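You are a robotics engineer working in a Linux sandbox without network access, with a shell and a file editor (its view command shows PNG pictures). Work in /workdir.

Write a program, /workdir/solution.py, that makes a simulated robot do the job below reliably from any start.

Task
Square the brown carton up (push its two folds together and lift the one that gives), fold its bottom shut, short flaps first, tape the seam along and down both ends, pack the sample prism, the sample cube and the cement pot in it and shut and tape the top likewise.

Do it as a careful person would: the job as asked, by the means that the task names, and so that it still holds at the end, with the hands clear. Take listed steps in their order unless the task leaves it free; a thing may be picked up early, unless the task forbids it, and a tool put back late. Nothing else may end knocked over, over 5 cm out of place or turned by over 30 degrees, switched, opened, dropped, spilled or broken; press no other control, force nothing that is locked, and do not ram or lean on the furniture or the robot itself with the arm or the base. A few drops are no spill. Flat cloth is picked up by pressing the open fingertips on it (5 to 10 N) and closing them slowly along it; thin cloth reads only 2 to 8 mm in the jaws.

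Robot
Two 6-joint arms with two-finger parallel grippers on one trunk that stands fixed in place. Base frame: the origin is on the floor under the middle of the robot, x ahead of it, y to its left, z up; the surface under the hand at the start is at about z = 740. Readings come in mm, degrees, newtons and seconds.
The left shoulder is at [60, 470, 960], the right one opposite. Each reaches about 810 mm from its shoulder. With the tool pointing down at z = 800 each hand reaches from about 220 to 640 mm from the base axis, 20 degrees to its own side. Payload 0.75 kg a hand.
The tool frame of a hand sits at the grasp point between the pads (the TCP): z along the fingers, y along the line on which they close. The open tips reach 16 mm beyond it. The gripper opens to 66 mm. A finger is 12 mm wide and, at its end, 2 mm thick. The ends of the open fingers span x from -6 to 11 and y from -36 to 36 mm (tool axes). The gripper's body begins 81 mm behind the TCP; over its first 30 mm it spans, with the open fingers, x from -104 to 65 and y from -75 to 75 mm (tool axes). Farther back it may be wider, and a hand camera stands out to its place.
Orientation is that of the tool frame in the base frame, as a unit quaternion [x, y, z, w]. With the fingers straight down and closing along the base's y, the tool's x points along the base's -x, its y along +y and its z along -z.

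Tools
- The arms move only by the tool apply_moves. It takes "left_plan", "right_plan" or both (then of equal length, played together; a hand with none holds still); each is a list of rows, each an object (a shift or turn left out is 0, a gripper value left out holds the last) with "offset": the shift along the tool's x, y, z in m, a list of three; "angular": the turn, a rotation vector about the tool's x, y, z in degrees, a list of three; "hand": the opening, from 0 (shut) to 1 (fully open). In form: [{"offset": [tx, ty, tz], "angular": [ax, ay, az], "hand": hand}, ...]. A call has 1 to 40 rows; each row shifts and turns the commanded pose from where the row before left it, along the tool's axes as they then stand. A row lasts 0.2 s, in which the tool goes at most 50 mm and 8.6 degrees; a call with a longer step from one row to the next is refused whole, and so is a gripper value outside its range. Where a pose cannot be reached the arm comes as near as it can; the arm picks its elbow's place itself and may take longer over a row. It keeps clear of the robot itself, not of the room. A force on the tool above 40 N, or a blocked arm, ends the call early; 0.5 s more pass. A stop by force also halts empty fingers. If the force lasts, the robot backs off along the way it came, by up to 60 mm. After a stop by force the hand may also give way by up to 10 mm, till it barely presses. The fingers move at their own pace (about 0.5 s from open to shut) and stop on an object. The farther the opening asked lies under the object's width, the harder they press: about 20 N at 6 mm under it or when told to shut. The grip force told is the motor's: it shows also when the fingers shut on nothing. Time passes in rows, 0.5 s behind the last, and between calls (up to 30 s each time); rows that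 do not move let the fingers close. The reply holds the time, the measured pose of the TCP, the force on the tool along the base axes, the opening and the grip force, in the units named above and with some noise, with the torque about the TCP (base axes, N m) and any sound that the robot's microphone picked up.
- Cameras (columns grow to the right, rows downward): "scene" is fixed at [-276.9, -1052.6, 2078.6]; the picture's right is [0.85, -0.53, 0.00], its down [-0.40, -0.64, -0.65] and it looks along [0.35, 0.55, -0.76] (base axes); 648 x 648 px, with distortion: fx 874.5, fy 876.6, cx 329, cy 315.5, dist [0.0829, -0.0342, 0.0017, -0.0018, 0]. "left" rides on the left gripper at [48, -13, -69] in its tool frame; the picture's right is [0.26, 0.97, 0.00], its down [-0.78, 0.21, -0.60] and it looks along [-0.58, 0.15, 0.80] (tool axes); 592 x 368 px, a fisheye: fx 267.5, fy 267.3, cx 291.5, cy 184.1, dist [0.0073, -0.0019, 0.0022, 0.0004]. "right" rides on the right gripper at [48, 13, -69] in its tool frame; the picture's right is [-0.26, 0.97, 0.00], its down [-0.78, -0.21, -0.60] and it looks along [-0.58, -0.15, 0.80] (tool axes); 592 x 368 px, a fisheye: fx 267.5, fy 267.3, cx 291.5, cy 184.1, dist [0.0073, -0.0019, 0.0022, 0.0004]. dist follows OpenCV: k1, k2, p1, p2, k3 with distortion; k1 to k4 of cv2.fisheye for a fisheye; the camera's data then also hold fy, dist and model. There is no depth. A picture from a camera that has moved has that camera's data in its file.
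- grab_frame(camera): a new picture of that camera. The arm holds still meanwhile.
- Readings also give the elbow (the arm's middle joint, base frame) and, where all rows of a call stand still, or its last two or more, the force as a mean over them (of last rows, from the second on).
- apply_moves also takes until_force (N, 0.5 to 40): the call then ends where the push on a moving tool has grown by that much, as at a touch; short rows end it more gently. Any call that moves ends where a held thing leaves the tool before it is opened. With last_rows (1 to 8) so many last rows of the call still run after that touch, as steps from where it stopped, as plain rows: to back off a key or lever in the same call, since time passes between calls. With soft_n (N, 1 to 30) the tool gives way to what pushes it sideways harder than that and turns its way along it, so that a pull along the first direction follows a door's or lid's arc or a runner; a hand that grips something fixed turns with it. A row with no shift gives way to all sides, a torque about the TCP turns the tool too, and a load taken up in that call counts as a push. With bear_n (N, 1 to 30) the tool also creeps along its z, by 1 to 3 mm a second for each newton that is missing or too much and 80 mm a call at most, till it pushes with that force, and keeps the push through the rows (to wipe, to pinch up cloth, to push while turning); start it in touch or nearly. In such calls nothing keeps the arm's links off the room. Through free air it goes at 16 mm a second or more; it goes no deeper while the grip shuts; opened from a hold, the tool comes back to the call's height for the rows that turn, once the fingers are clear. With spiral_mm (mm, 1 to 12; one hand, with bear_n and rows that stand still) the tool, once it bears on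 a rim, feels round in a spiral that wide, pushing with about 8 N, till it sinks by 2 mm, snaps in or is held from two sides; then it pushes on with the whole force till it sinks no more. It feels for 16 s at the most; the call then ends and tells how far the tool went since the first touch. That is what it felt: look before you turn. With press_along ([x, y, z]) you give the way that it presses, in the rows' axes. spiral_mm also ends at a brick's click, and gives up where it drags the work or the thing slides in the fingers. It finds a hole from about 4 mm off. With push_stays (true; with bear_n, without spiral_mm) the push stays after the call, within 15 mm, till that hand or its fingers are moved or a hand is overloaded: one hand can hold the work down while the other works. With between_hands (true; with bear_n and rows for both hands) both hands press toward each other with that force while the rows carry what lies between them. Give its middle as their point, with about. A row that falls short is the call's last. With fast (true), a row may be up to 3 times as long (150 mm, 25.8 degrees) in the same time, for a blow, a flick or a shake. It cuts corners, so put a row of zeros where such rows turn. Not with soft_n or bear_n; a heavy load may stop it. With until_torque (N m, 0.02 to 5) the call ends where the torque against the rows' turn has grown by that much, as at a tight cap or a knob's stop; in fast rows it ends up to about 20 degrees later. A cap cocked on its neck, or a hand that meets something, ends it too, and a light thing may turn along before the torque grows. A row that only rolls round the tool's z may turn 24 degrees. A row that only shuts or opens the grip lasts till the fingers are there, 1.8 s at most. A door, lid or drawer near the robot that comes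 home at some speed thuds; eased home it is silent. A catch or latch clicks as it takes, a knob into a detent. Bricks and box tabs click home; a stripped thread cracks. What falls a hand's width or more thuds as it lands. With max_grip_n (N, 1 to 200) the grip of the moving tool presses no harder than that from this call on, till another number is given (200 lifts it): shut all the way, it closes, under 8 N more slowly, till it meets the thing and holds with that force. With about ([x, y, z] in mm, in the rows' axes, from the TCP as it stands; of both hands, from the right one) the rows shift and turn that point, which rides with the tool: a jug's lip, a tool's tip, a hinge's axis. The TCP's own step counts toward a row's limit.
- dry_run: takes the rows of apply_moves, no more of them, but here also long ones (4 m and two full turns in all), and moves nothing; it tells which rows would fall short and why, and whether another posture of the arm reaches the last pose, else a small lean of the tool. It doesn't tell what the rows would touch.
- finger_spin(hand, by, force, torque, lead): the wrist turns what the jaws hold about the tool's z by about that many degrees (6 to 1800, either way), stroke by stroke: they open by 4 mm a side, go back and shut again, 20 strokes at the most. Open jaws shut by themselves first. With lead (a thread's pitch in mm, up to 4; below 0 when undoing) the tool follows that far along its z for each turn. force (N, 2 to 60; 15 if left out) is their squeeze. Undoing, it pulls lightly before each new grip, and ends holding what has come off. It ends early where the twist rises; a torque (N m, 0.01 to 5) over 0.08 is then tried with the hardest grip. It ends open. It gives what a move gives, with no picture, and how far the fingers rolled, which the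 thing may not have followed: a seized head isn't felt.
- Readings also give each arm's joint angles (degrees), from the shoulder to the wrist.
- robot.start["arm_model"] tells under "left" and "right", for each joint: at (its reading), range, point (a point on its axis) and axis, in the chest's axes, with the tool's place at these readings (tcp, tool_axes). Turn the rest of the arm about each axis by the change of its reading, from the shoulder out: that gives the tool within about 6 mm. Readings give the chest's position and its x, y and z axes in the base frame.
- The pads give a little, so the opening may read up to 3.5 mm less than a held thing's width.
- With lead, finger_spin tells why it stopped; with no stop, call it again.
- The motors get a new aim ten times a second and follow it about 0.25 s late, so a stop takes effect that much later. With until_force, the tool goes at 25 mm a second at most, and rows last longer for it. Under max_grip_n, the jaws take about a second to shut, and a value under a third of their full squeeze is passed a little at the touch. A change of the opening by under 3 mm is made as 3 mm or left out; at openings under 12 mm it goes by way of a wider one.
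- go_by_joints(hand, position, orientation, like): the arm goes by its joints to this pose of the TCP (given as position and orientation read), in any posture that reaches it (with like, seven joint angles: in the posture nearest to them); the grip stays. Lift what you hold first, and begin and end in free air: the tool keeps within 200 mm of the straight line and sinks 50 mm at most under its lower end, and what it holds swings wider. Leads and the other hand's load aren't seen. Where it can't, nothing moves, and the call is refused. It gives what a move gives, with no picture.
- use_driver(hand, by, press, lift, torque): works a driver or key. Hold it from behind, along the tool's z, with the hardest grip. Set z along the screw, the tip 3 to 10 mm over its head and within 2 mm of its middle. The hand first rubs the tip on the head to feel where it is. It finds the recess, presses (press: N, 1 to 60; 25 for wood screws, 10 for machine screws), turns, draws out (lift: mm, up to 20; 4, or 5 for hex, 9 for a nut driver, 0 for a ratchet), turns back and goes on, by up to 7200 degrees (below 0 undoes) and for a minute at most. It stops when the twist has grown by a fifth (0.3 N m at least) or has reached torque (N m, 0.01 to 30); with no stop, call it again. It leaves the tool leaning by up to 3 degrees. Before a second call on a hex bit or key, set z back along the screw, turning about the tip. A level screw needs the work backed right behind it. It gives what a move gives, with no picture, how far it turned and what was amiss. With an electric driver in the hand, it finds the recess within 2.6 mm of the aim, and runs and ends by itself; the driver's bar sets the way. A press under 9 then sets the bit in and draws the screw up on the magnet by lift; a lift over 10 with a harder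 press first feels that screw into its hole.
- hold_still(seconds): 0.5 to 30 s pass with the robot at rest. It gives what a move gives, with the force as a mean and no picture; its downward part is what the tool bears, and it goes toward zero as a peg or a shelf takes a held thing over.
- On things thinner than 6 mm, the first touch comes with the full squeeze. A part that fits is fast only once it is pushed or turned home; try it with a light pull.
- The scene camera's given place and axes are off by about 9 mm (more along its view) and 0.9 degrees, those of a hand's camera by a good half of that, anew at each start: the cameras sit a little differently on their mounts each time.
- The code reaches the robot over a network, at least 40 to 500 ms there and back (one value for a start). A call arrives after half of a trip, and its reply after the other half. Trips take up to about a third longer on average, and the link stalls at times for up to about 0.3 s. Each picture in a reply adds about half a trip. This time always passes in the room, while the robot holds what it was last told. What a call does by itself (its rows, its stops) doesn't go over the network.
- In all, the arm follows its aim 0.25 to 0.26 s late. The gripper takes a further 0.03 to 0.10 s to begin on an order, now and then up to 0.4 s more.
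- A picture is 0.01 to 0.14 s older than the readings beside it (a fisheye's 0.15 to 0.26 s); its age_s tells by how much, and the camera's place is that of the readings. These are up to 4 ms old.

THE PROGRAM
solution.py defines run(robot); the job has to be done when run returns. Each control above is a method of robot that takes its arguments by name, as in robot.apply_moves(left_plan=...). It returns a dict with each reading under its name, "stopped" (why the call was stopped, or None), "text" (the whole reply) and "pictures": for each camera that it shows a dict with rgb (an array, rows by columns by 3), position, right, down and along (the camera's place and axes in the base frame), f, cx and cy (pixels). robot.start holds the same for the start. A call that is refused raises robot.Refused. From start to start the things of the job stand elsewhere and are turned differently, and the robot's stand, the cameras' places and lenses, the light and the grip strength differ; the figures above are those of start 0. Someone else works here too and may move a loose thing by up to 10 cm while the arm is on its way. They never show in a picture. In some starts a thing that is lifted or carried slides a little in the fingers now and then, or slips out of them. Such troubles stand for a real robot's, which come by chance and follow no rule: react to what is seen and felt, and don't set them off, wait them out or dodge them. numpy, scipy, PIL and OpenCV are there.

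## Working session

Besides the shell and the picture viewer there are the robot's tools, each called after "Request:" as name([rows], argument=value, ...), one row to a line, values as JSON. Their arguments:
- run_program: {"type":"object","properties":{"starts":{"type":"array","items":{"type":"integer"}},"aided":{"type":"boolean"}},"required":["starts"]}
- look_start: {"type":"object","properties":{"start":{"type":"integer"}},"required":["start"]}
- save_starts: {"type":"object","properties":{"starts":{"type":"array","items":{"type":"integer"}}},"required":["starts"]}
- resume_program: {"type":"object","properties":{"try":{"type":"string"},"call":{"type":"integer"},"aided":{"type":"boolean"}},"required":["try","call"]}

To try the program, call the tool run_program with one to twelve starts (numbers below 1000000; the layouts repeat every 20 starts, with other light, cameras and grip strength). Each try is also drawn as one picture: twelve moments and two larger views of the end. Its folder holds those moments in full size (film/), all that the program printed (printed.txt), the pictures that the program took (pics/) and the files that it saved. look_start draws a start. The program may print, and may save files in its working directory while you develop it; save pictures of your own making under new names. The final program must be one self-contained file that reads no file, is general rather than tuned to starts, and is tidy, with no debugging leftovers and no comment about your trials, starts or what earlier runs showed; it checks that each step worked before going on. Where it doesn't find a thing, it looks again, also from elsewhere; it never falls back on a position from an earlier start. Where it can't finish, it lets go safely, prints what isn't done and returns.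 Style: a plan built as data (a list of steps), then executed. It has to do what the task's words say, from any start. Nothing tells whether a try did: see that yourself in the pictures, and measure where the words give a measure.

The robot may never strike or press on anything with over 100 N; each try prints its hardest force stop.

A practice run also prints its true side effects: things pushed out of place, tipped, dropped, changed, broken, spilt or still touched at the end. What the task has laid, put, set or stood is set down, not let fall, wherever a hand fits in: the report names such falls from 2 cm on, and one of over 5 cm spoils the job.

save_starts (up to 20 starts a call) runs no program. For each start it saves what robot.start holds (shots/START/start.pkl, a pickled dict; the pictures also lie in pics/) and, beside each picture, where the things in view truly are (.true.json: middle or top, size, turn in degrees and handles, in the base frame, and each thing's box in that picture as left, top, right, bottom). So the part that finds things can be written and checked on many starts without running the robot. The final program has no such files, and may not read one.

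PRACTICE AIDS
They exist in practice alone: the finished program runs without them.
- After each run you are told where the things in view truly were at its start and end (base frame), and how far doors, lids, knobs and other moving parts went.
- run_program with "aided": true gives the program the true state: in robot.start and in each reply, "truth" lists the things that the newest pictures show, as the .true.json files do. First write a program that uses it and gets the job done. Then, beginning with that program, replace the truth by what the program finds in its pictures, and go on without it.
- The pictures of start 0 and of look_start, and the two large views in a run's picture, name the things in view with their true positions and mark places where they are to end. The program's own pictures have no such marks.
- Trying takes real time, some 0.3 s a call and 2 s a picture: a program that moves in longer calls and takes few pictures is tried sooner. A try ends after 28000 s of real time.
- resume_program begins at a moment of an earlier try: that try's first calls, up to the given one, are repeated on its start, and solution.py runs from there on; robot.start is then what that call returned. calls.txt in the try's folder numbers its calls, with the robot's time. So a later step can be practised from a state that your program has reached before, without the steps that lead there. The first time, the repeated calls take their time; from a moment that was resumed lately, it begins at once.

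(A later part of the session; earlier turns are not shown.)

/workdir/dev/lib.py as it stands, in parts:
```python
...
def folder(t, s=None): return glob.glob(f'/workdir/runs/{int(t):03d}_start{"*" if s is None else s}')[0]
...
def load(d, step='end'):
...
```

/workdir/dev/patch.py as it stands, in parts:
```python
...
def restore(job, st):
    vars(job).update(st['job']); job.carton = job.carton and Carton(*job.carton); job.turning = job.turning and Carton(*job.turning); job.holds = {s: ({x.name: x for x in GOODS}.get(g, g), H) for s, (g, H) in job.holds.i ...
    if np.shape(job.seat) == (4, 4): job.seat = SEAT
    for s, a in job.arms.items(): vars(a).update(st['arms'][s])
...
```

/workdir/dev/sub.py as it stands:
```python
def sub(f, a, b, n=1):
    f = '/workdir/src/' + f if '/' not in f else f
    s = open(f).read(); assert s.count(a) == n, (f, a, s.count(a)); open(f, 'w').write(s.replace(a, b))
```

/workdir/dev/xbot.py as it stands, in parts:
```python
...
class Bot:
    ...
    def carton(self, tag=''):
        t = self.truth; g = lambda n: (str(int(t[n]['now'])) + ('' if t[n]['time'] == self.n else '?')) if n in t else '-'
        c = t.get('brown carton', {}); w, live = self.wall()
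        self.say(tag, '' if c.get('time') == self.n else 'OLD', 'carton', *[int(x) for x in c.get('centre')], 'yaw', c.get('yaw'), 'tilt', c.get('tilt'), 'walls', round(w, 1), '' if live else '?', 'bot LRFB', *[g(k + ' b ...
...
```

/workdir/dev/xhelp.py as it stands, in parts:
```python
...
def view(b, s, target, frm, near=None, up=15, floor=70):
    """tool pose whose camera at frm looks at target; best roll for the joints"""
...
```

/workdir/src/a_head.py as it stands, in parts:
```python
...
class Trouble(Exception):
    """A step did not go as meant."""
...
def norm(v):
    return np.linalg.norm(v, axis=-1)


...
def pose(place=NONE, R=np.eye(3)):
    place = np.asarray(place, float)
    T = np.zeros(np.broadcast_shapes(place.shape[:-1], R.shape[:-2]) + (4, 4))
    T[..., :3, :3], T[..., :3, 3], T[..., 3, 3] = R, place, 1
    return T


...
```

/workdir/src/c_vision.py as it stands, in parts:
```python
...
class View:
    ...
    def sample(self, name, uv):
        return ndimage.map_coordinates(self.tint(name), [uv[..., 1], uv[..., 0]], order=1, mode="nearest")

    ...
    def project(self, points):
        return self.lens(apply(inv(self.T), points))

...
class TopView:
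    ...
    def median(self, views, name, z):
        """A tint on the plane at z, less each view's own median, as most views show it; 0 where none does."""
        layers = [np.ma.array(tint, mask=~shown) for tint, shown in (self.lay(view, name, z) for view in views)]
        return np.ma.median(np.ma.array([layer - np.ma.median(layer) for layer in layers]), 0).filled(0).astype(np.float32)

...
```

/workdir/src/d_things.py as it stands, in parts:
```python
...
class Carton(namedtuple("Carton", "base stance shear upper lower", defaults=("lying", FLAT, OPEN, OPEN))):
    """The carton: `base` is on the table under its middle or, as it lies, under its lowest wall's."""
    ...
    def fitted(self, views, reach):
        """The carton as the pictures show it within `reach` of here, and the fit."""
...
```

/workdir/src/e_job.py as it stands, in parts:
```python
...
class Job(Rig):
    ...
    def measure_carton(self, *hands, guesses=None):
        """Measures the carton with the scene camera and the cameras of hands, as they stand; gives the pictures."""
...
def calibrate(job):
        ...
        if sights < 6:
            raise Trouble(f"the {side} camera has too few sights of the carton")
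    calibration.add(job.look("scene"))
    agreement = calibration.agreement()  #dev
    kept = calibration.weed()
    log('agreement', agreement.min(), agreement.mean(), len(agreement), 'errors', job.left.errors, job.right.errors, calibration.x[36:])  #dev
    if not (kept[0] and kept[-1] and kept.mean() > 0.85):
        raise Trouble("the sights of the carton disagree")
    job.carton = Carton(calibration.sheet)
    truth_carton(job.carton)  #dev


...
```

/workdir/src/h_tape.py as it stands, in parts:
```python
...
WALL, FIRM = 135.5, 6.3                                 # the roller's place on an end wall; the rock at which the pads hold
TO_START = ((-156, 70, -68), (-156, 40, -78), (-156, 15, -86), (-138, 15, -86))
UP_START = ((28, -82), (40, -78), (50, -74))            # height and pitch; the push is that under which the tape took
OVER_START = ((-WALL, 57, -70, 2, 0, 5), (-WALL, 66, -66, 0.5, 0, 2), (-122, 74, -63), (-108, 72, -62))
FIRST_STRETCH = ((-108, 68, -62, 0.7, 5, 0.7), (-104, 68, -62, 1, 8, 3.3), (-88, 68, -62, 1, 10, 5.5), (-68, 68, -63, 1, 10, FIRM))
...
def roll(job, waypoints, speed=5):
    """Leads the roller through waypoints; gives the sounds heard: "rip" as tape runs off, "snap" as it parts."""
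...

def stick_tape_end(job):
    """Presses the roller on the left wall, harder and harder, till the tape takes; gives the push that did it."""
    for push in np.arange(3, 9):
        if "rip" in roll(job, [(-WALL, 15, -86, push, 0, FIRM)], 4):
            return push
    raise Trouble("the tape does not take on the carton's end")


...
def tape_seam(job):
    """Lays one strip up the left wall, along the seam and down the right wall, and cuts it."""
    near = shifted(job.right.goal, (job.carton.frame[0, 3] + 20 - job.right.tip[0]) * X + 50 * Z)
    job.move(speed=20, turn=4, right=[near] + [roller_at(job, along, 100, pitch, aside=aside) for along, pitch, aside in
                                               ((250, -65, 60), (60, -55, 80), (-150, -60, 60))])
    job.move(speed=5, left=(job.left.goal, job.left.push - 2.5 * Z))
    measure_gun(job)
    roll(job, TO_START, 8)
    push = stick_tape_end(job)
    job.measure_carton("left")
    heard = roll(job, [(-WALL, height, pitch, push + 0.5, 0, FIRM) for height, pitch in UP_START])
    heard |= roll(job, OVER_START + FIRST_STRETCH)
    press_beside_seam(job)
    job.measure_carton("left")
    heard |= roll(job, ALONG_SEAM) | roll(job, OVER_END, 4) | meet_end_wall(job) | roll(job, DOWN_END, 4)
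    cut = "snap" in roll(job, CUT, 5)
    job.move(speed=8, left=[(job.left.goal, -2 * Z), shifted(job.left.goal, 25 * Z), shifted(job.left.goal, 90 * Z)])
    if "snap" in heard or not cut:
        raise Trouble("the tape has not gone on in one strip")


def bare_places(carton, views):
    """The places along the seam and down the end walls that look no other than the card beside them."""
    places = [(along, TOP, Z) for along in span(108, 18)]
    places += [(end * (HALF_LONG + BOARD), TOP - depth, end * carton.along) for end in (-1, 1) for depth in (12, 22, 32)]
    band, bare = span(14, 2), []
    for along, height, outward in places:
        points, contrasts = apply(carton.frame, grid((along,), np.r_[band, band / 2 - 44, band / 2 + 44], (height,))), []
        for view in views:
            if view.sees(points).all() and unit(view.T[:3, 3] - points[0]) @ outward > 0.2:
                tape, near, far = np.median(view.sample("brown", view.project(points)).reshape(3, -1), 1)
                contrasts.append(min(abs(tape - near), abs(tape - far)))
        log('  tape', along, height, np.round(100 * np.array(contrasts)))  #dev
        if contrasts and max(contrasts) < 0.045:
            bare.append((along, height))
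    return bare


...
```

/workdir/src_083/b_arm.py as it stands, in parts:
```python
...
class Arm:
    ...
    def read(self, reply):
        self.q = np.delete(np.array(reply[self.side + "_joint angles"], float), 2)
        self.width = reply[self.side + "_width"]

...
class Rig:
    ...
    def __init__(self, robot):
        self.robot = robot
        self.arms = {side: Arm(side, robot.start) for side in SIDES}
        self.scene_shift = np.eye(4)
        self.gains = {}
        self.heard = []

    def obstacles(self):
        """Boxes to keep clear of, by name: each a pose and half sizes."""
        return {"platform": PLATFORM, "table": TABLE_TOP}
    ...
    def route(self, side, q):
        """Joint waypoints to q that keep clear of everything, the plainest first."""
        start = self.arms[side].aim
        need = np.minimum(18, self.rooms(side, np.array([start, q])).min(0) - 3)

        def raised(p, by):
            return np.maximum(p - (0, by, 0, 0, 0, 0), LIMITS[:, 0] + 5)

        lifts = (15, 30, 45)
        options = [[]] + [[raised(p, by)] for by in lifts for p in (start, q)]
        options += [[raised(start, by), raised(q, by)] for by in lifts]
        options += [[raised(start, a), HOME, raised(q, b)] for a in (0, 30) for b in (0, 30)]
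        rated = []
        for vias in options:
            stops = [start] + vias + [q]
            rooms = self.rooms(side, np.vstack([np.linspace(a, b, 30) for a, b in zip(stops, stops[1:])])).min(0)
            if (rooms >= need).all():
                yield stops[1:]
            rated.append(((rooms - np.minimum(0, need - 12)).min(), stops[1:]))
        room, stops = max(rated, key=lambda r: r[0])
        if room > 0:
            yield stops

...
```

```bash
cd /workdir && cat > tmp/e.py <<'E'
exec(open('dev/sub.py').read())
sub('h_tape.py','''                tape, near, far = np.median(view.sample("brown", view.project(points)).reshape(3, -1), 1)
                contrasts.append(min(abs(tape - near), abs(tape - far)))
''','''                colours = np.stack([view.sample(tint, view.project(points)) for tint in ("brown", "grey")], -1)
                tape, near, far = np.median(colours.reshape(3, -1, 2), 1)
                contrasts.append(min(norm(tape - near), norm(tape - far)))
''')
sub('h_tape.py','''def stick_tape_end(job):
    """Presses the roller on the left wall, harder and harder, till the tape takes; gives the push that did it."""
    for push in np.arange(3, 9):
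        if "rip" in roll(job, [(-WALL, 15, -86, push, 0, FIRM)], 4):
            return push
    raise Trouble("the tape does not take on the carton's end")
''','''def stick_tape(job, height, pitch, least):
    """Presses the roller on the left wall, harder and harder, till tape runs off; gives a push that keeps it running."""
    for push in np.arange(least, 9):
        if "rip" in roll(job, [(-WALL, height, pitch, push, 0, FIRM)], 4):
            return max(push + 0.5, 4.5)
    raise Trouble("the tape does not take on the carton's end")


def climb_start_wall(job):
    """Sticks the tape's end on the left wall and rolls it up to the edge; gives the sounds heard on the way."""
    push = stick_tape(job, *UP_START[0], 3)
    job.measure_carton("left")
    heard = roll(job, [(-WALL, *stop, push, 0, FIRM) for stop in UP_START[1:3]])
    if "rip" not in heard:
        push = stick_tape(job, *UP_START[2], push + 1)
    return heard | roll(job, [(-WALL, *UP_START[3], push, 0, FIRM)])
''')
sub('h_tape.py','''UP_START = ((28, -82), (40, -78), (50, -74))            # height and pitch; the push is that under which the tape took''',
'''UP_START = ((15, -86), (28, -82), (40, -78), (50, -74))    # height and pitch; the push is what the tape needs to take''')
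sub('h_tape.py','''    push = stick_tape_end(job)
    job.measure_carton("left")
    heard = roll(job, [(-WALL, height, pitch, push + 0.5, 0, FIRM) for height, pitch in UP_START])
    heard |= roll(job, OVER_START + FIRST_STRETCH)
''','''    heard = climb_start_wall(job) | roll(job, OVER_START + FIRST_STRETCH)
''')
sub('b_arm.py','''        self.heard = []

''','''        self.heard = []
        self.margin = 45.0                              # the room that travel keeps; less once the arms' errors are known

''')
sub('b_arm.py','need = np.minimum(18, self','need = np.minimum(self.margin, self')
sub('e_job.py','''    job.carton = Carton(calibration.sheet)
''','''    job.carton, job.margin = Carton(calibration.sheet), 18.0
''')
E
python3 tmp/e.py; cat > tmp/a.py <<'E'
exec(open('dev/lib.py').read())
for s,n,st in ((1,625,'check bottom'),(8,1143,'check top'),(8,2129,'check top')):
    d=folder(92,s); job,views=load(d)
    D=pickle.load(open(d+'/dev.pkl','rb')); restore(job,pickle.loads([x for x in D['states'] if x[0]==st and x[1]<n][-1][2]))
    vs=[v for v in views if n-10<=v.n<=n]
    c,f=job.carton.fitted(vs[-3:],18)
    out=[]
    def log(*a): out.append(''.join(f'{int(x)},' for x in a[-1])) if a[0]=='  tape' else None
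    bare_places(c,vs); print(*out)
    out=[]; bare_places(c._replace(base=c.base@pose(-35*Y)),vs); print(' off seam',*out)
E
python3 tmp/a.py
```

```text
6, 21,5, 20,5,8, 18,7,10, 16,11,11, 13,15,13, 12,18,14, 11,22,15, 26,17, 29,18, 30,18, 29,19, 24,20, 16, 15, 15, 24,23, 24,23, 23,23,
 off seam 2,0, 2,1,1, 1,0, 2,1,0, 0,0,1, 1,0,1, 1,1,1, 1,1,1, 1,1, 1, 0, 0, 1, 2, 2, 1, 1,0, 1,1, 1,1,
6, 6, 20,6, 20,8,13, 20,12,15, 20,16,17, 17,20,18, 25,19, 30,20, 33,21, 36,21, 37,21, 35,22, 17, 17, 16, 23,24, 23, 22,
 off seam 4,3, 2,1, 1,1, 2,1,1, 2,1, 2,1, 1,0, 1, 1,1, 2,1, 2,1, 2,1, 0,2,1, 3, 2, 1, 2,1, 0,0, 1,1,
5, 5, 20,5, 20,7,14, 20,12,15, 20,16,17, 17,21,18, 25,19, 30,20, 33,21, 35,21, 37,21, 37,22, 17, 17, 17, 23,23, 23, 22,
 off seam 2,3, 2,2, 1,2, 2,1,0, 2,1,1, 1,1, 1,1, 1, 1,1, 2,1, 3,1, 2,1, 0,2,0, 2, 2, 2, 2,1, 1,1, 2,3,
```

```bash
cd /workdir && cat > tmp/e.py <<'E'
exec(open('dev/sub.py').read())
sub('h_tape.py','''                colours = np.stack([view.sample(tint, view.project(points)) for tint in ("brown", "grey")], -1)
                tape, near, far = np.median(colours.reshape(3, -1, 2), 1)
                contrasts.append(min(norm(tape - near), norm(tape - far)))
''','''                brown, grey = (np.median(view.sample(tint, view.project(points)).reshape(3, -1), 1) for tint in ("brown", "grey"))
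                contrasts.append(np.abs(brown[0] - brown[1:]).min() + 2 * max(grey[0] - grey[1:].max(), 0))
''')
sub('h_tape.py','that look no other than the card beside them.','that have the hue of the card beside them, and no gloss.')
E
python3 tmp/e.py; python3 tmp/a.py; dev/build
```

```text
13, 19,10, 18,10,8, 17,14,10, 15,24,11, 13,33,12, 11,41,13, 11,49,15, 58,16, 65,17, 67,17, 66,18, 53,18, 15, 14, 14, 22,21, 21,21, 21,21,
 off seam 4,0, 4,1,1, 0,0, 4,1,1, 1,0,1, 1,0,2, 2,1,2, 1,0,2, 0,1, 1, 0, 1, 0, 4, 4, 1, 2,1, 1,1, 1,1,
11, 13, 19,13, 19,16,13, 19,27,14, 18,36,16, 16,45,16, 56,18, 67,18, 74,19, 80,19, 83,19, 78,20, 17, 16, 16, 21,22, 21, 21,
 off seam 8,0, 4,1, 2,1, 3,0,2, 4,3, 5,3, 0,0, 1, 0,3, 0,3, 0,1, 1,1, 0,2,0, 7, 4, 3, 3,1, 0,0, 3,3,
9, 12, 19,12, 19,15,13, 19,26,14, 18,36,15, 16,46,16, 56,18, 67,18, 74,19, 78,19, 81,19, 81,20, 16, 16, 16, 21,21, 21, 21,
 off seam 4,0, 4,0, 3,0, 4,0,0, 4,0,2, 3,1, 0,1, 1, 0,2, 0,3, 0,1, 1,1, 0,2,0, 5, 3, 4, 4,2, 2,2, 4,6,
```

Request:
run_program(starts=[11,13,14,15,16,17,18,19], aided=true)

```text
start 11: the program ran to its end; ended at 1725 s after 1142 calls; force stops 0; side effects: none; picture: runs/093_start11/film.png
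truly, at the start (base frame, mm): brown carton middle [428.0, -152.0, 742.0], turned -99.0 degrees; sample prism middle [659.0, 99.0, 760.0], turned 51.0 degrees; brown carton inside top [379.0, -144.0, 828.0], turned -99.0 degrees; sample cube middle [403.0, 93.0, 765.0], turned 10.0 degrees; cement pot middle [538.0, 189.0, 763.0], turned 44.0 degrees; brown carton left bottom flap middle [340.0, -102.0, 749.0], turned to 0.0 degrees (shut 90.0, open 0.0); brown carton front bottom flap middle [330.0, -136.0, 742.0], turned to 0.0 degrees (shut 90.0, open 0.0); brown carton back bottom flap middle [304.0, -304.0, 752.0], turned to 0.0 degrees (shut 90.0, open 0.0); brown carton left wall middle [434.0, -117.0, 749.0], turned to 2.0 degrees (shut 90.0, open 0.0); brown carton back wall middle [402.0, -320.0, 752.0], turned to 178.0 degrees (shut 90.0, open 0.0); brown carton left top flap middle [527.0, -132.0, 749.0], turned to 0.0 degrees (shut 90.0, open 0.0); brown carton front top flap middle [526.0, -167.0, 742.0], turned to 0.0 degrees (shut 90.0, open 0.0); brown carton back top flap middle [500.0, -335.0, 752.0], turned to 0.0 degrees (shut 90.0, open 0.0)
truly, at the end (base frame, mm): brown carton middle [409.0, -77.0, 797.0], turned -93.0 degrees; blue tape gun middle [431.0, -582.0, 769.0], turned 9.0 degrees; brown carton right top flap middle [317.0, -154.0, 849.0], turned to 90.2 degrees (shut 90.0, open 0.0)
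truly, parts that move: brown carton left bottom flap turns from 90 (shut) to 0 (open) degrees: 0 at the start, 0 to 158.8 on the way, 89.8 at the end; brown carton front bottom flap turns from 90 (shut) to 0 (open) degrees: 0 at the start, -3 to 90.3 on the way, 90 at the end; brown carton back bottom flap turns from 90 (shut) to 0 (open) degrees: 0 at the start, -3.4 to 90.3 on the way, 90 at the end; brown carton left wall turns from 90 (shut) to 0 (open) degrees: 2 at the start, 2 to 134.4 on the way, 87.7 at the end; brown carton back wall turns from 90 (shut) to 0 (open) degrees: 178 at the start, 45.6 to 178 on the way, 92.3 at the end; brown carton left top flap turns from 90 (shut) to 0 (open) degrees: 0 at the start, 0 to 114.2 on the way, 90 at the end; brown carton front top flap turns from 90 (shut) to 0 (open) degrees: 0 at the start, -0.4 to 90.8 on the way, 90 at the end; brown carton back top flap turns from 90 (shut) to 0 (open) degrees: 0 at the start, -0.8 to 90.3 on the way, 90.3 at the end
pack cube: the sample cube is no longer under the hand
pack cube: the sample cube lies too far out to be lifted

start 13: the program ran to its end; ended at 1464 s after 1090 calls; force stops 0; side effects: none; picture: runs/093_start13/film.png
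truly, at the start (base frame, mm): brown carton middle [447.0, -94.0, 742.0], turned -108.0 degrees; sample prism middle [496.0, 125.0, 760.0], turned -152.0 degrees; brown carton inside top [399.0, -79.0, 828.0], turned -108.0 degrees; sample cube middle [267.0, 158.0, 765.0], turned -87.0 degrees; cement pot middle [379.0, 236.0, 763.0], turned 70.0 degrees; brown carton left bottom flap middle [367.0, -32.0, 749.0], turned to 0.0 degrees (shut 90.0, open 0.0); brown carton front bottom flap middle [353.0, -64.0, 742.0], turned to 0.0 degrees (shut 90.0, open 0.0); brown carton left wall middle [458.0, -61.0, 749.0], turned to 2.0 degrees (shut 90.0, open 0.0); brown carton back bottom flap middle [300.0, -226.0, 752.0], turned to 0.0 degrees (shut 90.0, open 0.0); brown carton right bottom flap middle [293.0, -260.0, 745.0], turned to -0.0 degrees (shut 90.0, open 0.0); brown carton back wall middle [394.0, -256.0, 752.0], turned to 178.0 degrees (shut 90.0, open 0.0); brown carton left top flap middle [548.0, -90.0, 749.0], turned to 0.0 degrees (shut 90.0, open 0.0); brown carton right wall middle [383.0, -290.0, 745.0], turned to 2.0 degrees (shut 90.0, open 0.0); brown carton front top flap middle [541.0, -125.0, 742.0], turned to 0.0 degrees (shut 90.0, open 0.0); brown carton back top flap middle [488.0, -286.0, 752.0], turned to 0.0 degrees (shut 90.0, open 0.0); brown carton right top flap middle [474.0, -319.0, 745.0], turned to -0.0 degrees (shut 90.0, open 0.0)
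truly, at the end (base frame, mm): brown carton middle [414.0, -78.0, 797.0], turned -91.0 degrees; blue tape gun middle [435.0, -570.0, 769.0], turned 3.0 degrees; brown carton right top flap middle [324.0, -158.0, 849.0], turned to 90.0 degrees (shut 90.0, open 0.0)
truly, parts that move: brown carton left bottom flap turns from 90 (shut) to 0 (open) degrees: 0 at the start, 0 to 159.1 on the way, 89.7 at the end; brown carton front bottom flap turns from 90 (shut) to 0 (open) degrees: 0 at the start, -0.4 to 90.3 on the way, 90 at the end; brown carton left wall turns from 90 (shut) to 0 (open) degrees: 2 at the start, 2 to 133.8 on the way, 87.7 at the end; brown carton back bottom flap turns from 90 (shut) to 0 (open) degrees: 0 at the start, -0.4 to 90.3 on the way, 89.8 at the end; brown carton right bottom flap turns from 90 (shut) to 0 (open) degrees: -0 at the start, -0 to 158.4 on the way, 89.8 at the end; brown carton back wall turns from 90 (shut) to 0 (open) degrees: 178 at the start, 46.2 to 178 on the way, 92.3 at the end; brown carton left top flap turns from 90 (shut) to 0 (open) degrees: 0 at the start, 0 to 114.6 on the way, 90 at the end; brown carton right wall turns from 90 (shut) to 0 (open) degrees: 2 at the start, 2 to 133.8 on the way, 87.7 at the end

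start 14: the program ran to its end; ended at 1470 s after 1063 calls; force stops 0; side effects: none; picture: runs/093_start14/film.png
truly, at the start (base frame, mm): brown carton middle [400.0, -165.0, 742.0], turned -90.0 degrees; sample prism middle [536.0, 168.0, 760.0], turned -50.0 degrees; brown carton inside top [350.0, -165.0, 828.0], turned -90.0 degrees; sample cube middle [318.0, 72.0, 765.0], turned -53.0 degrees; cement pot middle [417.0, 162.0, 763.0], turned 175.0 degrees; brown carton back wall middle [400.0, -335.0, 752.0], turned to 178.0 degrees (shut 90.0, open 0.0); brown carton right wall middle [400.0, -370.0, 745.0], turned to 2.0 degrees (shut 90.0, open 0.0); brown carton back top flap middle [499.0, -335.0, 752.0], turned to 0.0 degrees (shut 90.0, open 0.0); brown carton back bottom flap middle [301.0, -335.0, 752.0], turned to 0.0 degrees (shut 90.0, open 0.0); brown carton right top flap middle [495.0, -370.0, 745.0], turned to -0.0 degrees (shut 90.0, open 0.0); brown carton right bottom flap middle [305.0, -370.0, 745.0], turned to -0.0 degrees (shut 90.0, open 0.0); brown carton left wall middle [400.0, -130.0, 749.0], turned to 2.0 degrees (shut 90.0, open 0.0); brown carton front top flap middle [499.0, -165.0, 742.0], turned to 0.0 degrees (shut 90.0, open 0.0); brown carton front bottom flap middle [301.0, -165.0, 742.0], turned to 0.0 degrees (shut 90.0, open 0.0); brown carton left top flap middle [495.0, -130.0, 749.0], turned to 0.0 degrees (shut 90.0, open 0.0); brown carton left bottom flap middle [305.0, -130.0, 749.0], turned to 0.0 degrees (shut 90.0, open 0.0)
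truly, at the end (base frame, mm): brown carton middle [408.0, -78.0, 797.0], turned -90.0 degrees; blue tape gun middle [412.0, -609.0, 769.0], turned 10.0 degrees; brown carton right top flap middle [320.0, -160.0, 849.0], turned to 90.0 degrees (shut 90.0, open 0.0)
truly, parts that move: brown carton back wall turns from 90 (shut) to 0 (open) degrees: 178 at the start, 45.6 to 178 on the way, 92.3 at the end; brown carton right wall turns from 90 (shut) to 0 (open) degrees: 2 at the start, 2 to 134.4 on the way, 87.7 at the end; brown carton back top flap turns from 90 (shut) to 0 (open) degrees: 0 at the start, -2.4 to 90.3 on the way, 90.3 at the end; brown carton back bottom flap turns from 90 (shut) to 0 (open) degrees: 0 at the start, -3.3 to 90.3 on the way, 90 at the end; brown carton right top flap turns from 90 (shut) to 0 (open) degrees: -0 at the start, -0 to 156.3 on the way, 90 at the end; brown carton right bottom flap turns from 90 (shut) to 0 (open) degrees: -0 at the start, -0 to 158.8 on the way, 89.7 at the end; brown carton left wall turns from 90 (shut) to 0 (open) degrees: 2 at the start, 2 to 134.4 on the way, 87.7 at the end; brown carton front top flap turns from 90 (shut) to 0 (open) degrees: 0 at the start, -0.5 to 90.8 on the way, 90.1 at the end

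start 15: the program ran to its end; ended at 2427 s after 1707 calls; force stops 0; side effects: none; picture: runs/093_start15/film.png
truly, at the start (base frame, mm): brown carton middle [361.0, -83.0, 742.0], turned -91.0 degrees; sample prism middle [458.0, 196.0, 760.0], turned -2.0 degrees; brown carton inside top [312.0, -82.0, 828.0], turned -91.0 degrees; sample cube middle [271.0, 109.0, 765.0], turned 8.0 degrees; cement pot middle [365.0, 288.0, 763.0], turned 68.0 degrees; brown carton left wall middle [362.0, -48.0, 749.0], turned to 2.0 degrees (shut 90.0, open 0.0); brown carton left bottom flap middle [267.0, -46.0, 749.0], turned to 0.0 degrees (shut 90.0, open 0.0); brown carton front bottom flap middle [263.0, -81.0, 742.0], turned to 0.0 degrees (shut 90.0, open 0.0); brown carton back wall middle [358.0, -253.0, 752.0], turned to 178.0 degrees (shut 90.0, open 0.0); brown carton left top flap middle [457.0, -50.0, 749.0], turned to 0.0 degrees (shut 90.0, open 0.0); brown carton front top flap middle [460.0, -85.0, 742.0], turned to 0.0 degrees (shut 90.0, open 0.0); brown carton back bottom flap middle [259.0, -251.0, 752.0], turned to 0.0 degrees (shut 90.0, open 0.0); brown carton back top flap middle [457.0, -255.0, 752.0], turned to 0.0 degrees (shut 90.0, open 0.0); leaflet middle [746.0, -94.0, 873.0], turned -105.0 degrees
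truly, at the end (base frame, mm): brown carton middle [352.0, -27.0, 797.0], turned -91.0 degrees
truly, parts that move: brown carton left wall turns from 90 (shut) to 0 (open) degrees: 2 at the start, 2 to 134.7 on the way, 87.9 at the end; brown carton left bottom flap turns from 90 (shut) to 0 (open) degrees: 0 at the start, 0 to 160 on the way, 89.8 at the end; brown carton front bottom flap turns from 90 (shut) to 0 (open) degrees: 0 at the start, -2.5 to 90.3 on the way, 90 at the end; brown carton back wall turns from 90 (shut) to 0 (open) degrees: 178 at the start, 45.3 to 178 on the way, 92.1 at the end; brown carton left top flap turns from 90 (shut) to 0 (open) degrees: 0 at the start, 0 to 114.4 on the way, 89.7 at the end; brown carton front top flap turns from 90 (shut) to 0 (open) degrees: 0 at the start, -0.8 to 90.9 on the way, 89.2 at the end; brown carton back bottom flap turns from 90 (shut) to 0 (open) degrees: 0 at the start, -2.5 to 90.3 on the way, 89.9 at the end; brown carton back top flap turns from 90 (shut) to 0 (open) degrees: 0 at the start, -0.6 to 89.2 on the way, 86.8 at the end
make room: stopped in row 6 (left hand): the held thing left the tool
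take gun again: stopped in row 29 (right hand): the held thing left the tool
take gun again: stopped in row 14 (right hand): the held thing left the tool
check top: the tape does not run all the way
tape top: the tape has not gone on in one strip
centre top: the carton does not stay in its place
centre top: the carton does not stay in its place
centre top: the carton does not stay in its place
centre top: the carton does not stay in its place
not done: centre top; pack prism; pack cube; pack pot; shut top; take gun again; tape top; gun back again; check top; hands clear

start 16: the program ran to its end; ended at 1567 s after 1120 calls; force stops 0; side effects: none; picture: runs/093_start16/film.png
truly, at the start (base frame, mm): brown carton middle [400.0, -115.0, 742.0], turned -90.0 degrees; sample prism middle [582.0, 134.0, 760.0], turned -57.0 degrees; brown carton inside top [350.0, -115.0, 828.0], turned -90.0 degrees; sample cube middle [466.0, 58.0, 765.0], turned -169.0 degrees; cement pot middle [341.0, 141.0, 763.0], turned 51.0 degrees; brown carton left bottom flap middle [305.0, -80.0, 749.0], turned to 0.0 degrees (shut 90.0, open 0.0); brown carton front bottom flap middle [301.0, -115.0, 742.0], turned to 0.0 degrees (shut 90.0, open 0.0); brown carton left wall middle [400.0, -80.0, 749.0], turned to 2.0 degrees (shut 90.0, open 0.0); brown carton back bottom flap middle [301.0, -285.0, 752.0], turned to 0.0 degrees (shut 90.0, open 0.0); brown carton back wall middle [400.0, -285.0, 752.0], turned to 178.0 degrees (shut 90.0, open 0.0); brown carton right bottom flap middle [305.0, -320.0, 745.0], turned to -0.0 degrees (shut 90.0, open 0.0); brown carton left top flap middle [495.0, -80.0, 749.0], turned to 0.0 degrees (shut 90.0,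 open 0.0); brown carton front top flap middle [499.0, -115.0, 742.0], turned to 0.0 degrees (shut 90.0, open 0.0); brown carton right wall middle [400.0, -320.0, 745.0], turned to 2.0 degrees (shut 90.0, open 0.0); brown carton back top flap middle [499.0, -285.0, 752.0], turned to 0.0 degrees (shut 90.0, open 0.0)
truly, at the end (base frame, mm): brown carton middle [410.0, -101.0, 797.0], turned -90.0 degrees; blue tape gun middle [412.0, -557.0, 769.0], turned 10.0 degrees; brown carton right top flap middle [321.0, -183.0, 849.0], turned to 90.0 degrees (shut 90.0, open 0.0); brown carton right wall middle [323.0, -226.0, 797.0], turned to 87.8 degrees (shut 90.0, open 0.0)
truly, parts that move: brown carton left bottom flap turns from 90 (shut) to 0 (open) degrees: 0 at the start, 0 to 159.5 on the way, 89.7 at the end; brown carton front bottom flap turns from 90 (shut) to 0 (open) degrees: 0 at the start, 0 to 90.3 on the way, 90 at the end; brown carton left wall turns from 90 (shut) to 0 (open) degrees: 2 at the start, 2 to 133.7 on the way, 87.8 at the end; brown carton back bottom flap turns from 90 (shut) to 0 (open) degrees: 0 at the start, 0 to 90.3 on the way, 90 at the end; brown carton back wall turns from 90 (shut) to 0 (open) degrees: 178 at the start, 46.3 to 178 on the way, 92.2 at the end; brown carton right bottom flap turns from 90 (shut) to 0 (open) degrees: -0 at the start, -0 to 157.5 on the way, 89.7 at the end; brown carton left top flap turns from 90 (shut) to 0 (open) degrees: 0 at the start, 0 to 114.3 on the way, 90 at the end; brown carton front top flap turns from 90 (shut) to 0 (open) degrees: 0 at the start, -0.2 to 90.8 on the way, 90 at the end
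shut top: a flap does not fold to 146 degrees

start 17: the program ran to its end; ended at 1701 s after 1113 calls; force stops 0; side effects: none; picture: runs/093_start17/film.png
truly, at the start (base frame, mm): brown carton middle [347.0, -151.0, 742.0], turned -71.0 degrees; sample prism middle [434.0, 267.0, 760.0], turned -100.0 degrees; brown carton inside top [300.0, -167.0, 828.0], turned -71.0 degrees; sample cube middle [364.0, 112.0, 765.0], turned -90.0 degrees; cement pot middle [582.0, 156.0, 763.0], turned -134.0 degrees; brown carton left wall middle [336.0, -117.0, 749.0], turned to 2.0 degrees (shut 90.0, open 0.0); brown carton back wall middle [402.0, -311.0, 752.0], turned to 178.0 degrees (shut 90.0, open 0.0); brown carton front bottom flap middle [254.0, -183.0, 742.0], turned to 0.0 degrees (shut 90.0, open 0.0); brown carton left bottom flap middle [246.0, -148.0, 749.0], turned to 0.0 degrees (shut 90.0, open 0.0); brown carton front top flap middle [441.0, -118.0, 742.0], turned to 0.0 degrees (shut 90.0, open 0.0); brown carton left top flap middle [426.0, -87.0, 749.0], turned to 0.0 degrees (shut 90.0, open 0.0); brown carton back bottom flap middle [309.0, -343.0, 752.0], turned to 0.0 degrees (shut 90.0, open 0.0); brown carton back top flap middle [496.0, -279.0, 752.0], turned to 0.0 degrees (shut 90.0, open 0.0); brown carton right wall middle [414.0, -345.0, 745.0], turned to 2.0 degrees (shut 90.0, open 0.0); brown carton right bottom flap middle [324.0, -375.0, 745.0], turned to -0.0 degrees (shut 90.0, open 0.0); brown carton right top flap middle [504.0, -314.0, 745.0], turned to -0.0 degrees (shut 90.0, open 0.0)
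truly, at the end (base frame, mm): brown carton middle [394.0, -81.0, 797.0], turned -93.0 degrees; brown carton right top flap middle [301.0, -158.0, 849.0], turned to 89.9 degrees (shut 90.0, open 0.0)
truly, parts that move: brown carton left wall turns from 90 (shut) to 0 (open) degrees: 2 at the start, 2 to 133.9 on the way, 87.9 at the end; brown carton back wall turns from 90 (shut) to 0 (open) degrees: 178 at the start, 46.1 to 178 on the way, 92.1 at the end; brown carton front bottom flap turns from 90 (shut) to 0 (open) degrees: 0 at the start, 0 to 90.3 on the way, 90 at the end; brown carton left bottom flap turns from 90 (shut) to 0 (open) degrees: 0 at the start, 0 to 159.4 on the way, 89.7 at the end; brown carton front top flap turns from 90 (shut) to 0 (open) degrees: 0 at the start, -0.9 to 90.8 on the way, 89.7 at the end; brown carton left top flap turns from 90 (shut) to 0 (open) degrees: 0 at the start, 0 to 113 on the way, 89.7 at the end; brown carton back bottom flap turns from 90 (shut) to 0 (open) degrees: 0 at the start, 0 to 90.3 on the way, 90 at the end; brown carton back top flap turns from 90 (shut) to 0 (open) degrees: 0 at the start, -1.2 to 90 on the way, 89.6 at the end
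pack cube: stopped in row 6 (left hand): the held thing left the tool
take gun again: stopped in row 9 (right hand): the held thing left the tool

start 18: the program ran to its end; ended at 1320 s after 802 calls; force stops 0; side effects: none; picture: runs/093_start18/film.png
truly, at the start (base frame, mm): brown carton middle [385.0, -118.0, 742.0], turned -106.0 degrees; sample prism middle [539.0, 69.0, 760.0], turned -104.0 degrees; brown carton inside top [338.0, -104.0, 828.0], turned -106.0 degrees; sample cube middle [418.0, 73.0, 765.0], turned -10.0 degrees; cement pot middle [347.0, 185.0, 763.0], turned 173.0 degrees; brown carton back top flap middle [433.0, -308.0, 752.0], turned to 0.0 degrees (shut 90.0, open 0.0); brown carton back wall middle [338.0, -281.0, 752.0], turned to 178.0 degrees (shut 90.0, open 0.0); brown carton front top flap middle [480.0, -145.0, 742.0], turned to 0.0 degrees (shut 90.0, open 0.0); brown carton back bottom flap middle [243.0, -253.0, 752.0], turned to 0.0 degrees (shut 90.0, open 0.0); brown carton left top flap middle [486.0, -111.0, 749.0], turned to 0.0 degrees (shut 90.0, open 0.0); brown carton left wall middle [395.0, -84.0, 749.0], turned to 2.0 degrees (shut 90.0, open 0.0); brown carton front bottom flap middle [290.0, -90.0, 742.0], turned to 0.0 degrees (shut 90.0, open 0.0); brown carton left bottom flap middle [304.0, -57.0, 749.0], turned to 0.0 degrees (shut 90.0, open 0.0); leaflet middle [769.0, -270.0, 873.0], turned -92.0 degrees; blue tape gun middle [496.0, -628.0, 769.0], turned 29.0 degrees
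truly, at the end (base frame, mm): brown carton middle [224.0, -177.0, 881.0], turned -91.0 degrees; sample prism middle [470.0, 182.0, 760.0], turned 55.0 degrees; brown carton inside top [311.0, -179.0, 931.0], turned -91.0 degrees; sample cube middle [410.0, 260.0, 765.0], turned -30.0 degrees; cement pot middle [321.0, 272.0, 763.0], turned -141.0 degrees; brown carton right bottom flap middle [311.0, -261.0, 933.0], turned to 90.0 degrees (shut 90.0, open 0.0); brown carton right wall middle [309.0, -304.0, 881.0], turned to 87.7 degrees (shut 90.0, open 0.0); brown carton back bottom flap middle [363.0, -186.0, 963.0], turned to 53.4 degrees (shut 90.0, open 0.0); brown carton front bottom flap middle [258.0, -178.0, 963.0], turned to 52.5 degrees (shut 90.0, open 0.0); brown carton back wall middle [398.0, -187.0, 881.0], turned to 92.3 degrees (shut 90.0, open 0.0); brown carton right top flap middle [309.0, -304.0, 787.0], turned to -0.0 degrees (shut 90.0, open 0.0); brown carton left bottom flap middle [311.0, -103.0, 933.0], turned to 89.8 degrees (shut 90.0, open 0.0)
truly, parts that move: brown carton back top flap turns from 90 (shut) to 0 (open) degrees: 0 at the start, -1.1 to 0.8 on the way, -0.6 at the end; brown carton back wall turns from 90 (shut) to 0 (open) degrees: 178 at the start, 46.5 to 178 on the way, 92.3 at the end; brown carton front top flap turns from 90 (shut) to 0 (open) degrees: 0 at the start, -0.2 to 2.3 on the way, 1.5 at the end; brown carton back bottom flap turns from 90 (shut) to 0 (open) degrees: 0 at the start, -2.7 to 90.3 on the way, 53.4 at the end; brown carton left top flap turns from 90 (shut) to 0 (open) degrees: 0 at the start, 0 to 0 on the way, 0 at the end; brown carton left wall turns from 90 (shut) to 0 (open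) degrees: 2 at the start, 2 to 133.5 on the way, 87.7 at the end; brown carton front bottom flap turns from 90 (shut) to 0 (open) degrees: 0 at the start, -2.2 to 90.3 on the way, 52.5 at the end; brown carton left bottom flap turns from 90 (shut) to 0 (open) degrees: 0 at the start, 0 to 158.5 on the way, 89.8 at the end
take gun: stopped in row 7 (right hand): the held thing left the tool
tape bottom: the tape does not take on the carton's end
tape bottom: the tape does not take on the carton's end
tape bottom: the tape does not take on the carton's end
tape bottom: the tape does not take on the carton's end
not done: centre bottom; shut bottom; take gun; tape bottom; gun back; check bottom; turn upright; centre top; pack prism; pack cube; pack pot; shut top; take gun again; tape top; gun back again; check top; hands clear

start 19: the program ran to its end; ended at 870 s after 513 calls; force stops 5, the hardest at 40 N; side effects: none; picture: runs/093_start19/film.png
truly, at the start (base frame, mm): sample prism middle [418.0, -19.0, 760.0], turned 159.0 degrees; brown carton inside top [474.0, -206.0, 828.0], turned -92.0 degrees; sample cube middle [592.0, 47.0, 765.0], turned 9.0 degrees; cement pot middle [469.0, 83.0, 763.0], turned -14.0 degrees; brown carton back bottom flap middle [420.0, -374.0, 752.0], turned to 0.0 degrees (shut 90.0, open 0.0); brown carton back wall middle [519.0, -377.0, 752.0], turned to 178.0 degrees (shut 90.0, open 0.0); brown carton right bottom flap middle [423.0, -409.0, 745.0], turned to -0.0 degrees (shut 90.0, open 0.0); brown carton right wall middle [518.0, -412.0, 745.0], turned to 2.0 degrees (shut 90.0, open 0.0); brown carton back top flap middle [618.0, -380.0, 752.0], turned to 0.0 degrees (shut 90.0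, open 0.0); brown carton right top flap middle [613.0, -415.0, 745.0], turned to -0.0 degrees (shut 90.0, open 0.0); brown carton left bottom flap middle [430.0, -169.0, 749.0], turned to 0.0 degrees (shut 90.0, open 0.0); brown carton front bottom flap middle [425.0, -204.0, 742.0], turned to 0.0 degrees (shut 90.0, open 0.0); brown carton left wall middle [525.0, -172.0, 749.0], turned to 2.0 degrees (shut 90.0, open 0.0); blue tape gun middle [426.0, -657.0, 769.0], turned 5.0 degrees; brown carton front top flap middle [623.0, -210.0, 742.0], turned to 0.0 degrees (shut 90.0, open 0.0); brown carton left top flap middle [620.0, -175.0, 749.0], turned to 0.0 degrees (shut 90.0, open 0.0)
truly, at the end (base frame, mm): sample prism middle [387.0, 256.0, 760.0], turned 176.0 degrees; brown carton inside top [467.0, -179.0, 829.0], turned -134.0 degrees; sample cube middle [552.0, 144.0, 765.0], turned -32.0 degrees; cement pot middle [453.0, 125.0, 763.0], turned -48.0 degrees; brown carton right top flap middle [430.0, -427.0, 745.0], turned to 0.0 degrees (shut 90.0, open 0.0); brown carton right wall middle [361.0, -362.0, 745.0], turned to 2.0 degrees (shut 90.0, open 0.0); brown carton back top flap middle [457.0, -404.0, 752.0], turned to 0.0 degrees (shut 90.0, open 0.0); brown carton back wall middle [386.0, -336.0, 752.0], turned to 178.0 degrees (shut 90.0, open 0.0)
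truly, parts that move: brown carton back bottom flap turns from 90 (shut) to 0 (open) degrees: 0 at the start, 0 to 0 on the way, 0 at the end; brown carton back wall turns from 90 (shut) to 0 (open) degrees: 178 at the start, 178 to 178 on the way, 178 at the end; brown carton right bottom flap turns from 90 (shut) to 0 (open) degrees: -0 at the start, -0 to 0.1 on the way, 0 at the end; brown carton right wall turns from 90 (shut) to 0 (open) degrees: 2 at the start, 2 to 2 on the way, 2 at the end; brown carton back top flap turns from 90 (shut) to 0 (open) degrees: 0 at the start, 0 to 0 on the way, 0 at the end; brown carton right top flap turns from 90 (shut) to 0 (open) degrees: -0 at the start, -0 to -0 on the way, 0 at the end; brown carton left bottom flap turns from 90 (shut) to 0 (open) degrees: 0 at the start, 0 to 0 on the way, 0 at the end; brown carton front bottom flap turns from 90 (shut) to 0 (open) degrees: 0 at the start, 0 to 0 on the way, -0 at the end
make room: the left arm cannot reach [527. 104. 868.]
open: the carton is not to be seen as expected
open: the carton is not to be seen as expected
open: the carton is not to be seen as expected
open: the carton is not to be seen as expected
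not done: open; square; stand; centre bottom; shut bottom; take gun; tape bottom; gun back; check bottom; turn upright; centre top; pack prism; pack cube; pack pot; shut top; take gun again; tape top; gun back again; check top; hands clear
```

```bash
cd /workdir; grep -v "candidate\|raised" runs/093_start19/log.txt | sed -E "s/ +/ /g; s/\. / /g; s/\.\]/]/g; s/\[ /[/g; s/, /,/g; s/\.0\b//g; s/front wall \[[^]]*\]//" | awk '/===== make room/{on=1} on' | cut -c1-175 | awk '!/carton lying/ || c++<6' | head -50
```

```text
[147] ===== make room clock 252 cpu 37
[152] seen sample prism [419.64 -17.56] 157.82 (46,0.96) | true cent [418,-19,760] yaw 159 tilt 0
[161] seen sample prism [352 62.64] 158.26 (57,0.85) | true cent [362,57,760] yaw 159 tilt 0
[165] seen cement pot [464.67 86.36] -7.98 (54,1) | true cent [469,83,763] yaw -14 tilt 0
[171] seen cement pot [463.8 86.36] -15.78 (52,1) | true cent [469,83,763] yaw -14 tilt 0
[178] held cement pot [464.92 87.32 840.08] width 52.5 | true cent [468,81,840] yaw -14 tilt 0
[178] aside cement pot [450 130] -41.08
[191] seen cement pot [448.51 128.54] -53.47 (54,1) | true cent [453,125,763] yaw -48 tilt 0
[195] seen sample cube [588.88 51.92] 8.81 (71,0.72) | true cent [592,47,765] yaw 9 tilt 0
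[202] seen sample cube [523.04 103.91] 8.15 (59,0.58) | true cent [526,100,765] yaw 9 tilt 0
[207] seen sample prism [356.72 59.91] 159.33 (80,0.96) | true cent [362,57,760] yaw 159 tilt 0
[213] seen sample prism [355.93 59.84] 159.65 (61,0.77) | true cent [362,57,760] yaw 159 tilt 0
[219] held sample prism [357.19 59.3 837.56] width 39.6 | true cent [362,55,838] yaw 159 tilt 0
[219] aside sample prism [380 260] -3.27
[232] seen sample prism [379.86 258.59] 176.47 (79,1) | true cent [387,256,760] yaw 176 tilt 0
[238] seen sample cube [522.48 103.33] 8.24 (59,0.7) | true cent [526,100,765] yaw 9 tilt 0
[243] seen sample cube [520.92 102.83] 6.13 (53,0.63) | true cent [526,100,765] yaw 9 tilt 0
[249] TROUBLE the left arm cannot reach [527 104 868]
[249] ===== make room clock 421 cpu 40
[250] let go False [-391.48 26.26 7.53]
[254] aside sample cube [550 150] -33.15
[267] seen sample cube [549.56 147.55] -32.6 (64,0.76) | true cent [552,144,765] yaw -32 tilt 0
[280] carton lying [522.35 -204.56] -91.51 shear 2.2 [0 0 0 0] (18,'lr',403,0.99)  | true cent [524,-207,742] yaw -92 tilt 0 2 0 0 0 0
[280] carton lying [522.35 -204.56] -91.51 shear 2.2 [0 0 0 0] (18,'lr',403,0.99)  | true cent [524,-207,742] yaw -92 tilt 0 2 0 0 0 0
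[280] carton lying [522.51 -204.55] -91.54 shear 2.18 [1 1 -1 0] (18,'lr',406,0.99)  | true cent [524,-207,742] yaw -92 tilt 0 2 0 0 0 0
[280] carton lying [522.49 -204.58] -91.54 shear 2.18 [1 1 -1 0] (18,'lr',401,0.99)  | true cent [524,-207,742] yaw -92 tilt 0 2 0 0 0 0
[280] carton lying [522.65 -205.92] -92.24 shear 34.56 [3 0 0 5] (18,'lr',134,0.4)  | true cent [524,-207,742] yaw -92 tilt 0 2 0 0 0 0
[280] carton lying [522.27 -206.7 ] -92.76 shear 45.88 [4 -4 -3 5] (18,'lr',124,0.35)  | true cent [524,-207,742] yaw -92 tilt 0 2 0 0 0 0
[282] ===== open clock 478 cpu 46
[295] feel right [-0.6 -0.2 0.2 -0.5 -0.9 0.3 2.3] 0.34
[315] feel right [1.5 1 1.5 1.2 1.2 0.7 1.7 3.4 5.4] -0.56
[334] feel right [-0.3 0.7 0.5 0.6 -0.6 -0.1 1.5 3.2] -0.77
[354] feel right [0.9 1.2 1.8 1.5 2.1 1.2 1.5 3.5 5.3] -0.74
[360] TROUBLE the carton is not to be seen as expected
[360] ===== open clock 600 cpu 55
[361] let go False [-699.85 402.99 10.7 ]
[388] feel right [1 1.3 0.9 0.5 0.9 0.5 2 3.5] -0.47
[407] feel right [0.3 0.7 -0.2 0.8 0.2 -0.3 1.8 3.3] -0.72
[413] TROUBLE the carton is not to be seen as expected
[413] ===== open clock 695 cpu 75
[414] let go False [-159.01 233.08 7.77]
[442] feel right [1.4 0.7 0.8 0.8 0.9 0.2 1.8 3.8] -0.23
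[448] TROUBLE the carton is not to be seen as expected
[448] ===== open clock 761 cpu 91
[449] let go False [-159.39 232.96 7.62]
[477] feel right [0.6 0.4 0.5 1.1 0.9 -0 2 3.3] -0.73
[496] feel right [0.6 0.2 0.5 0.6 -0.1 0.5 2 3.5] -0.48
[502] TROUBLE the carton is not to be seen as expected
[503] let go False [-159.58 232.43 7.31]
[510] end clock 869 cpu 107
```

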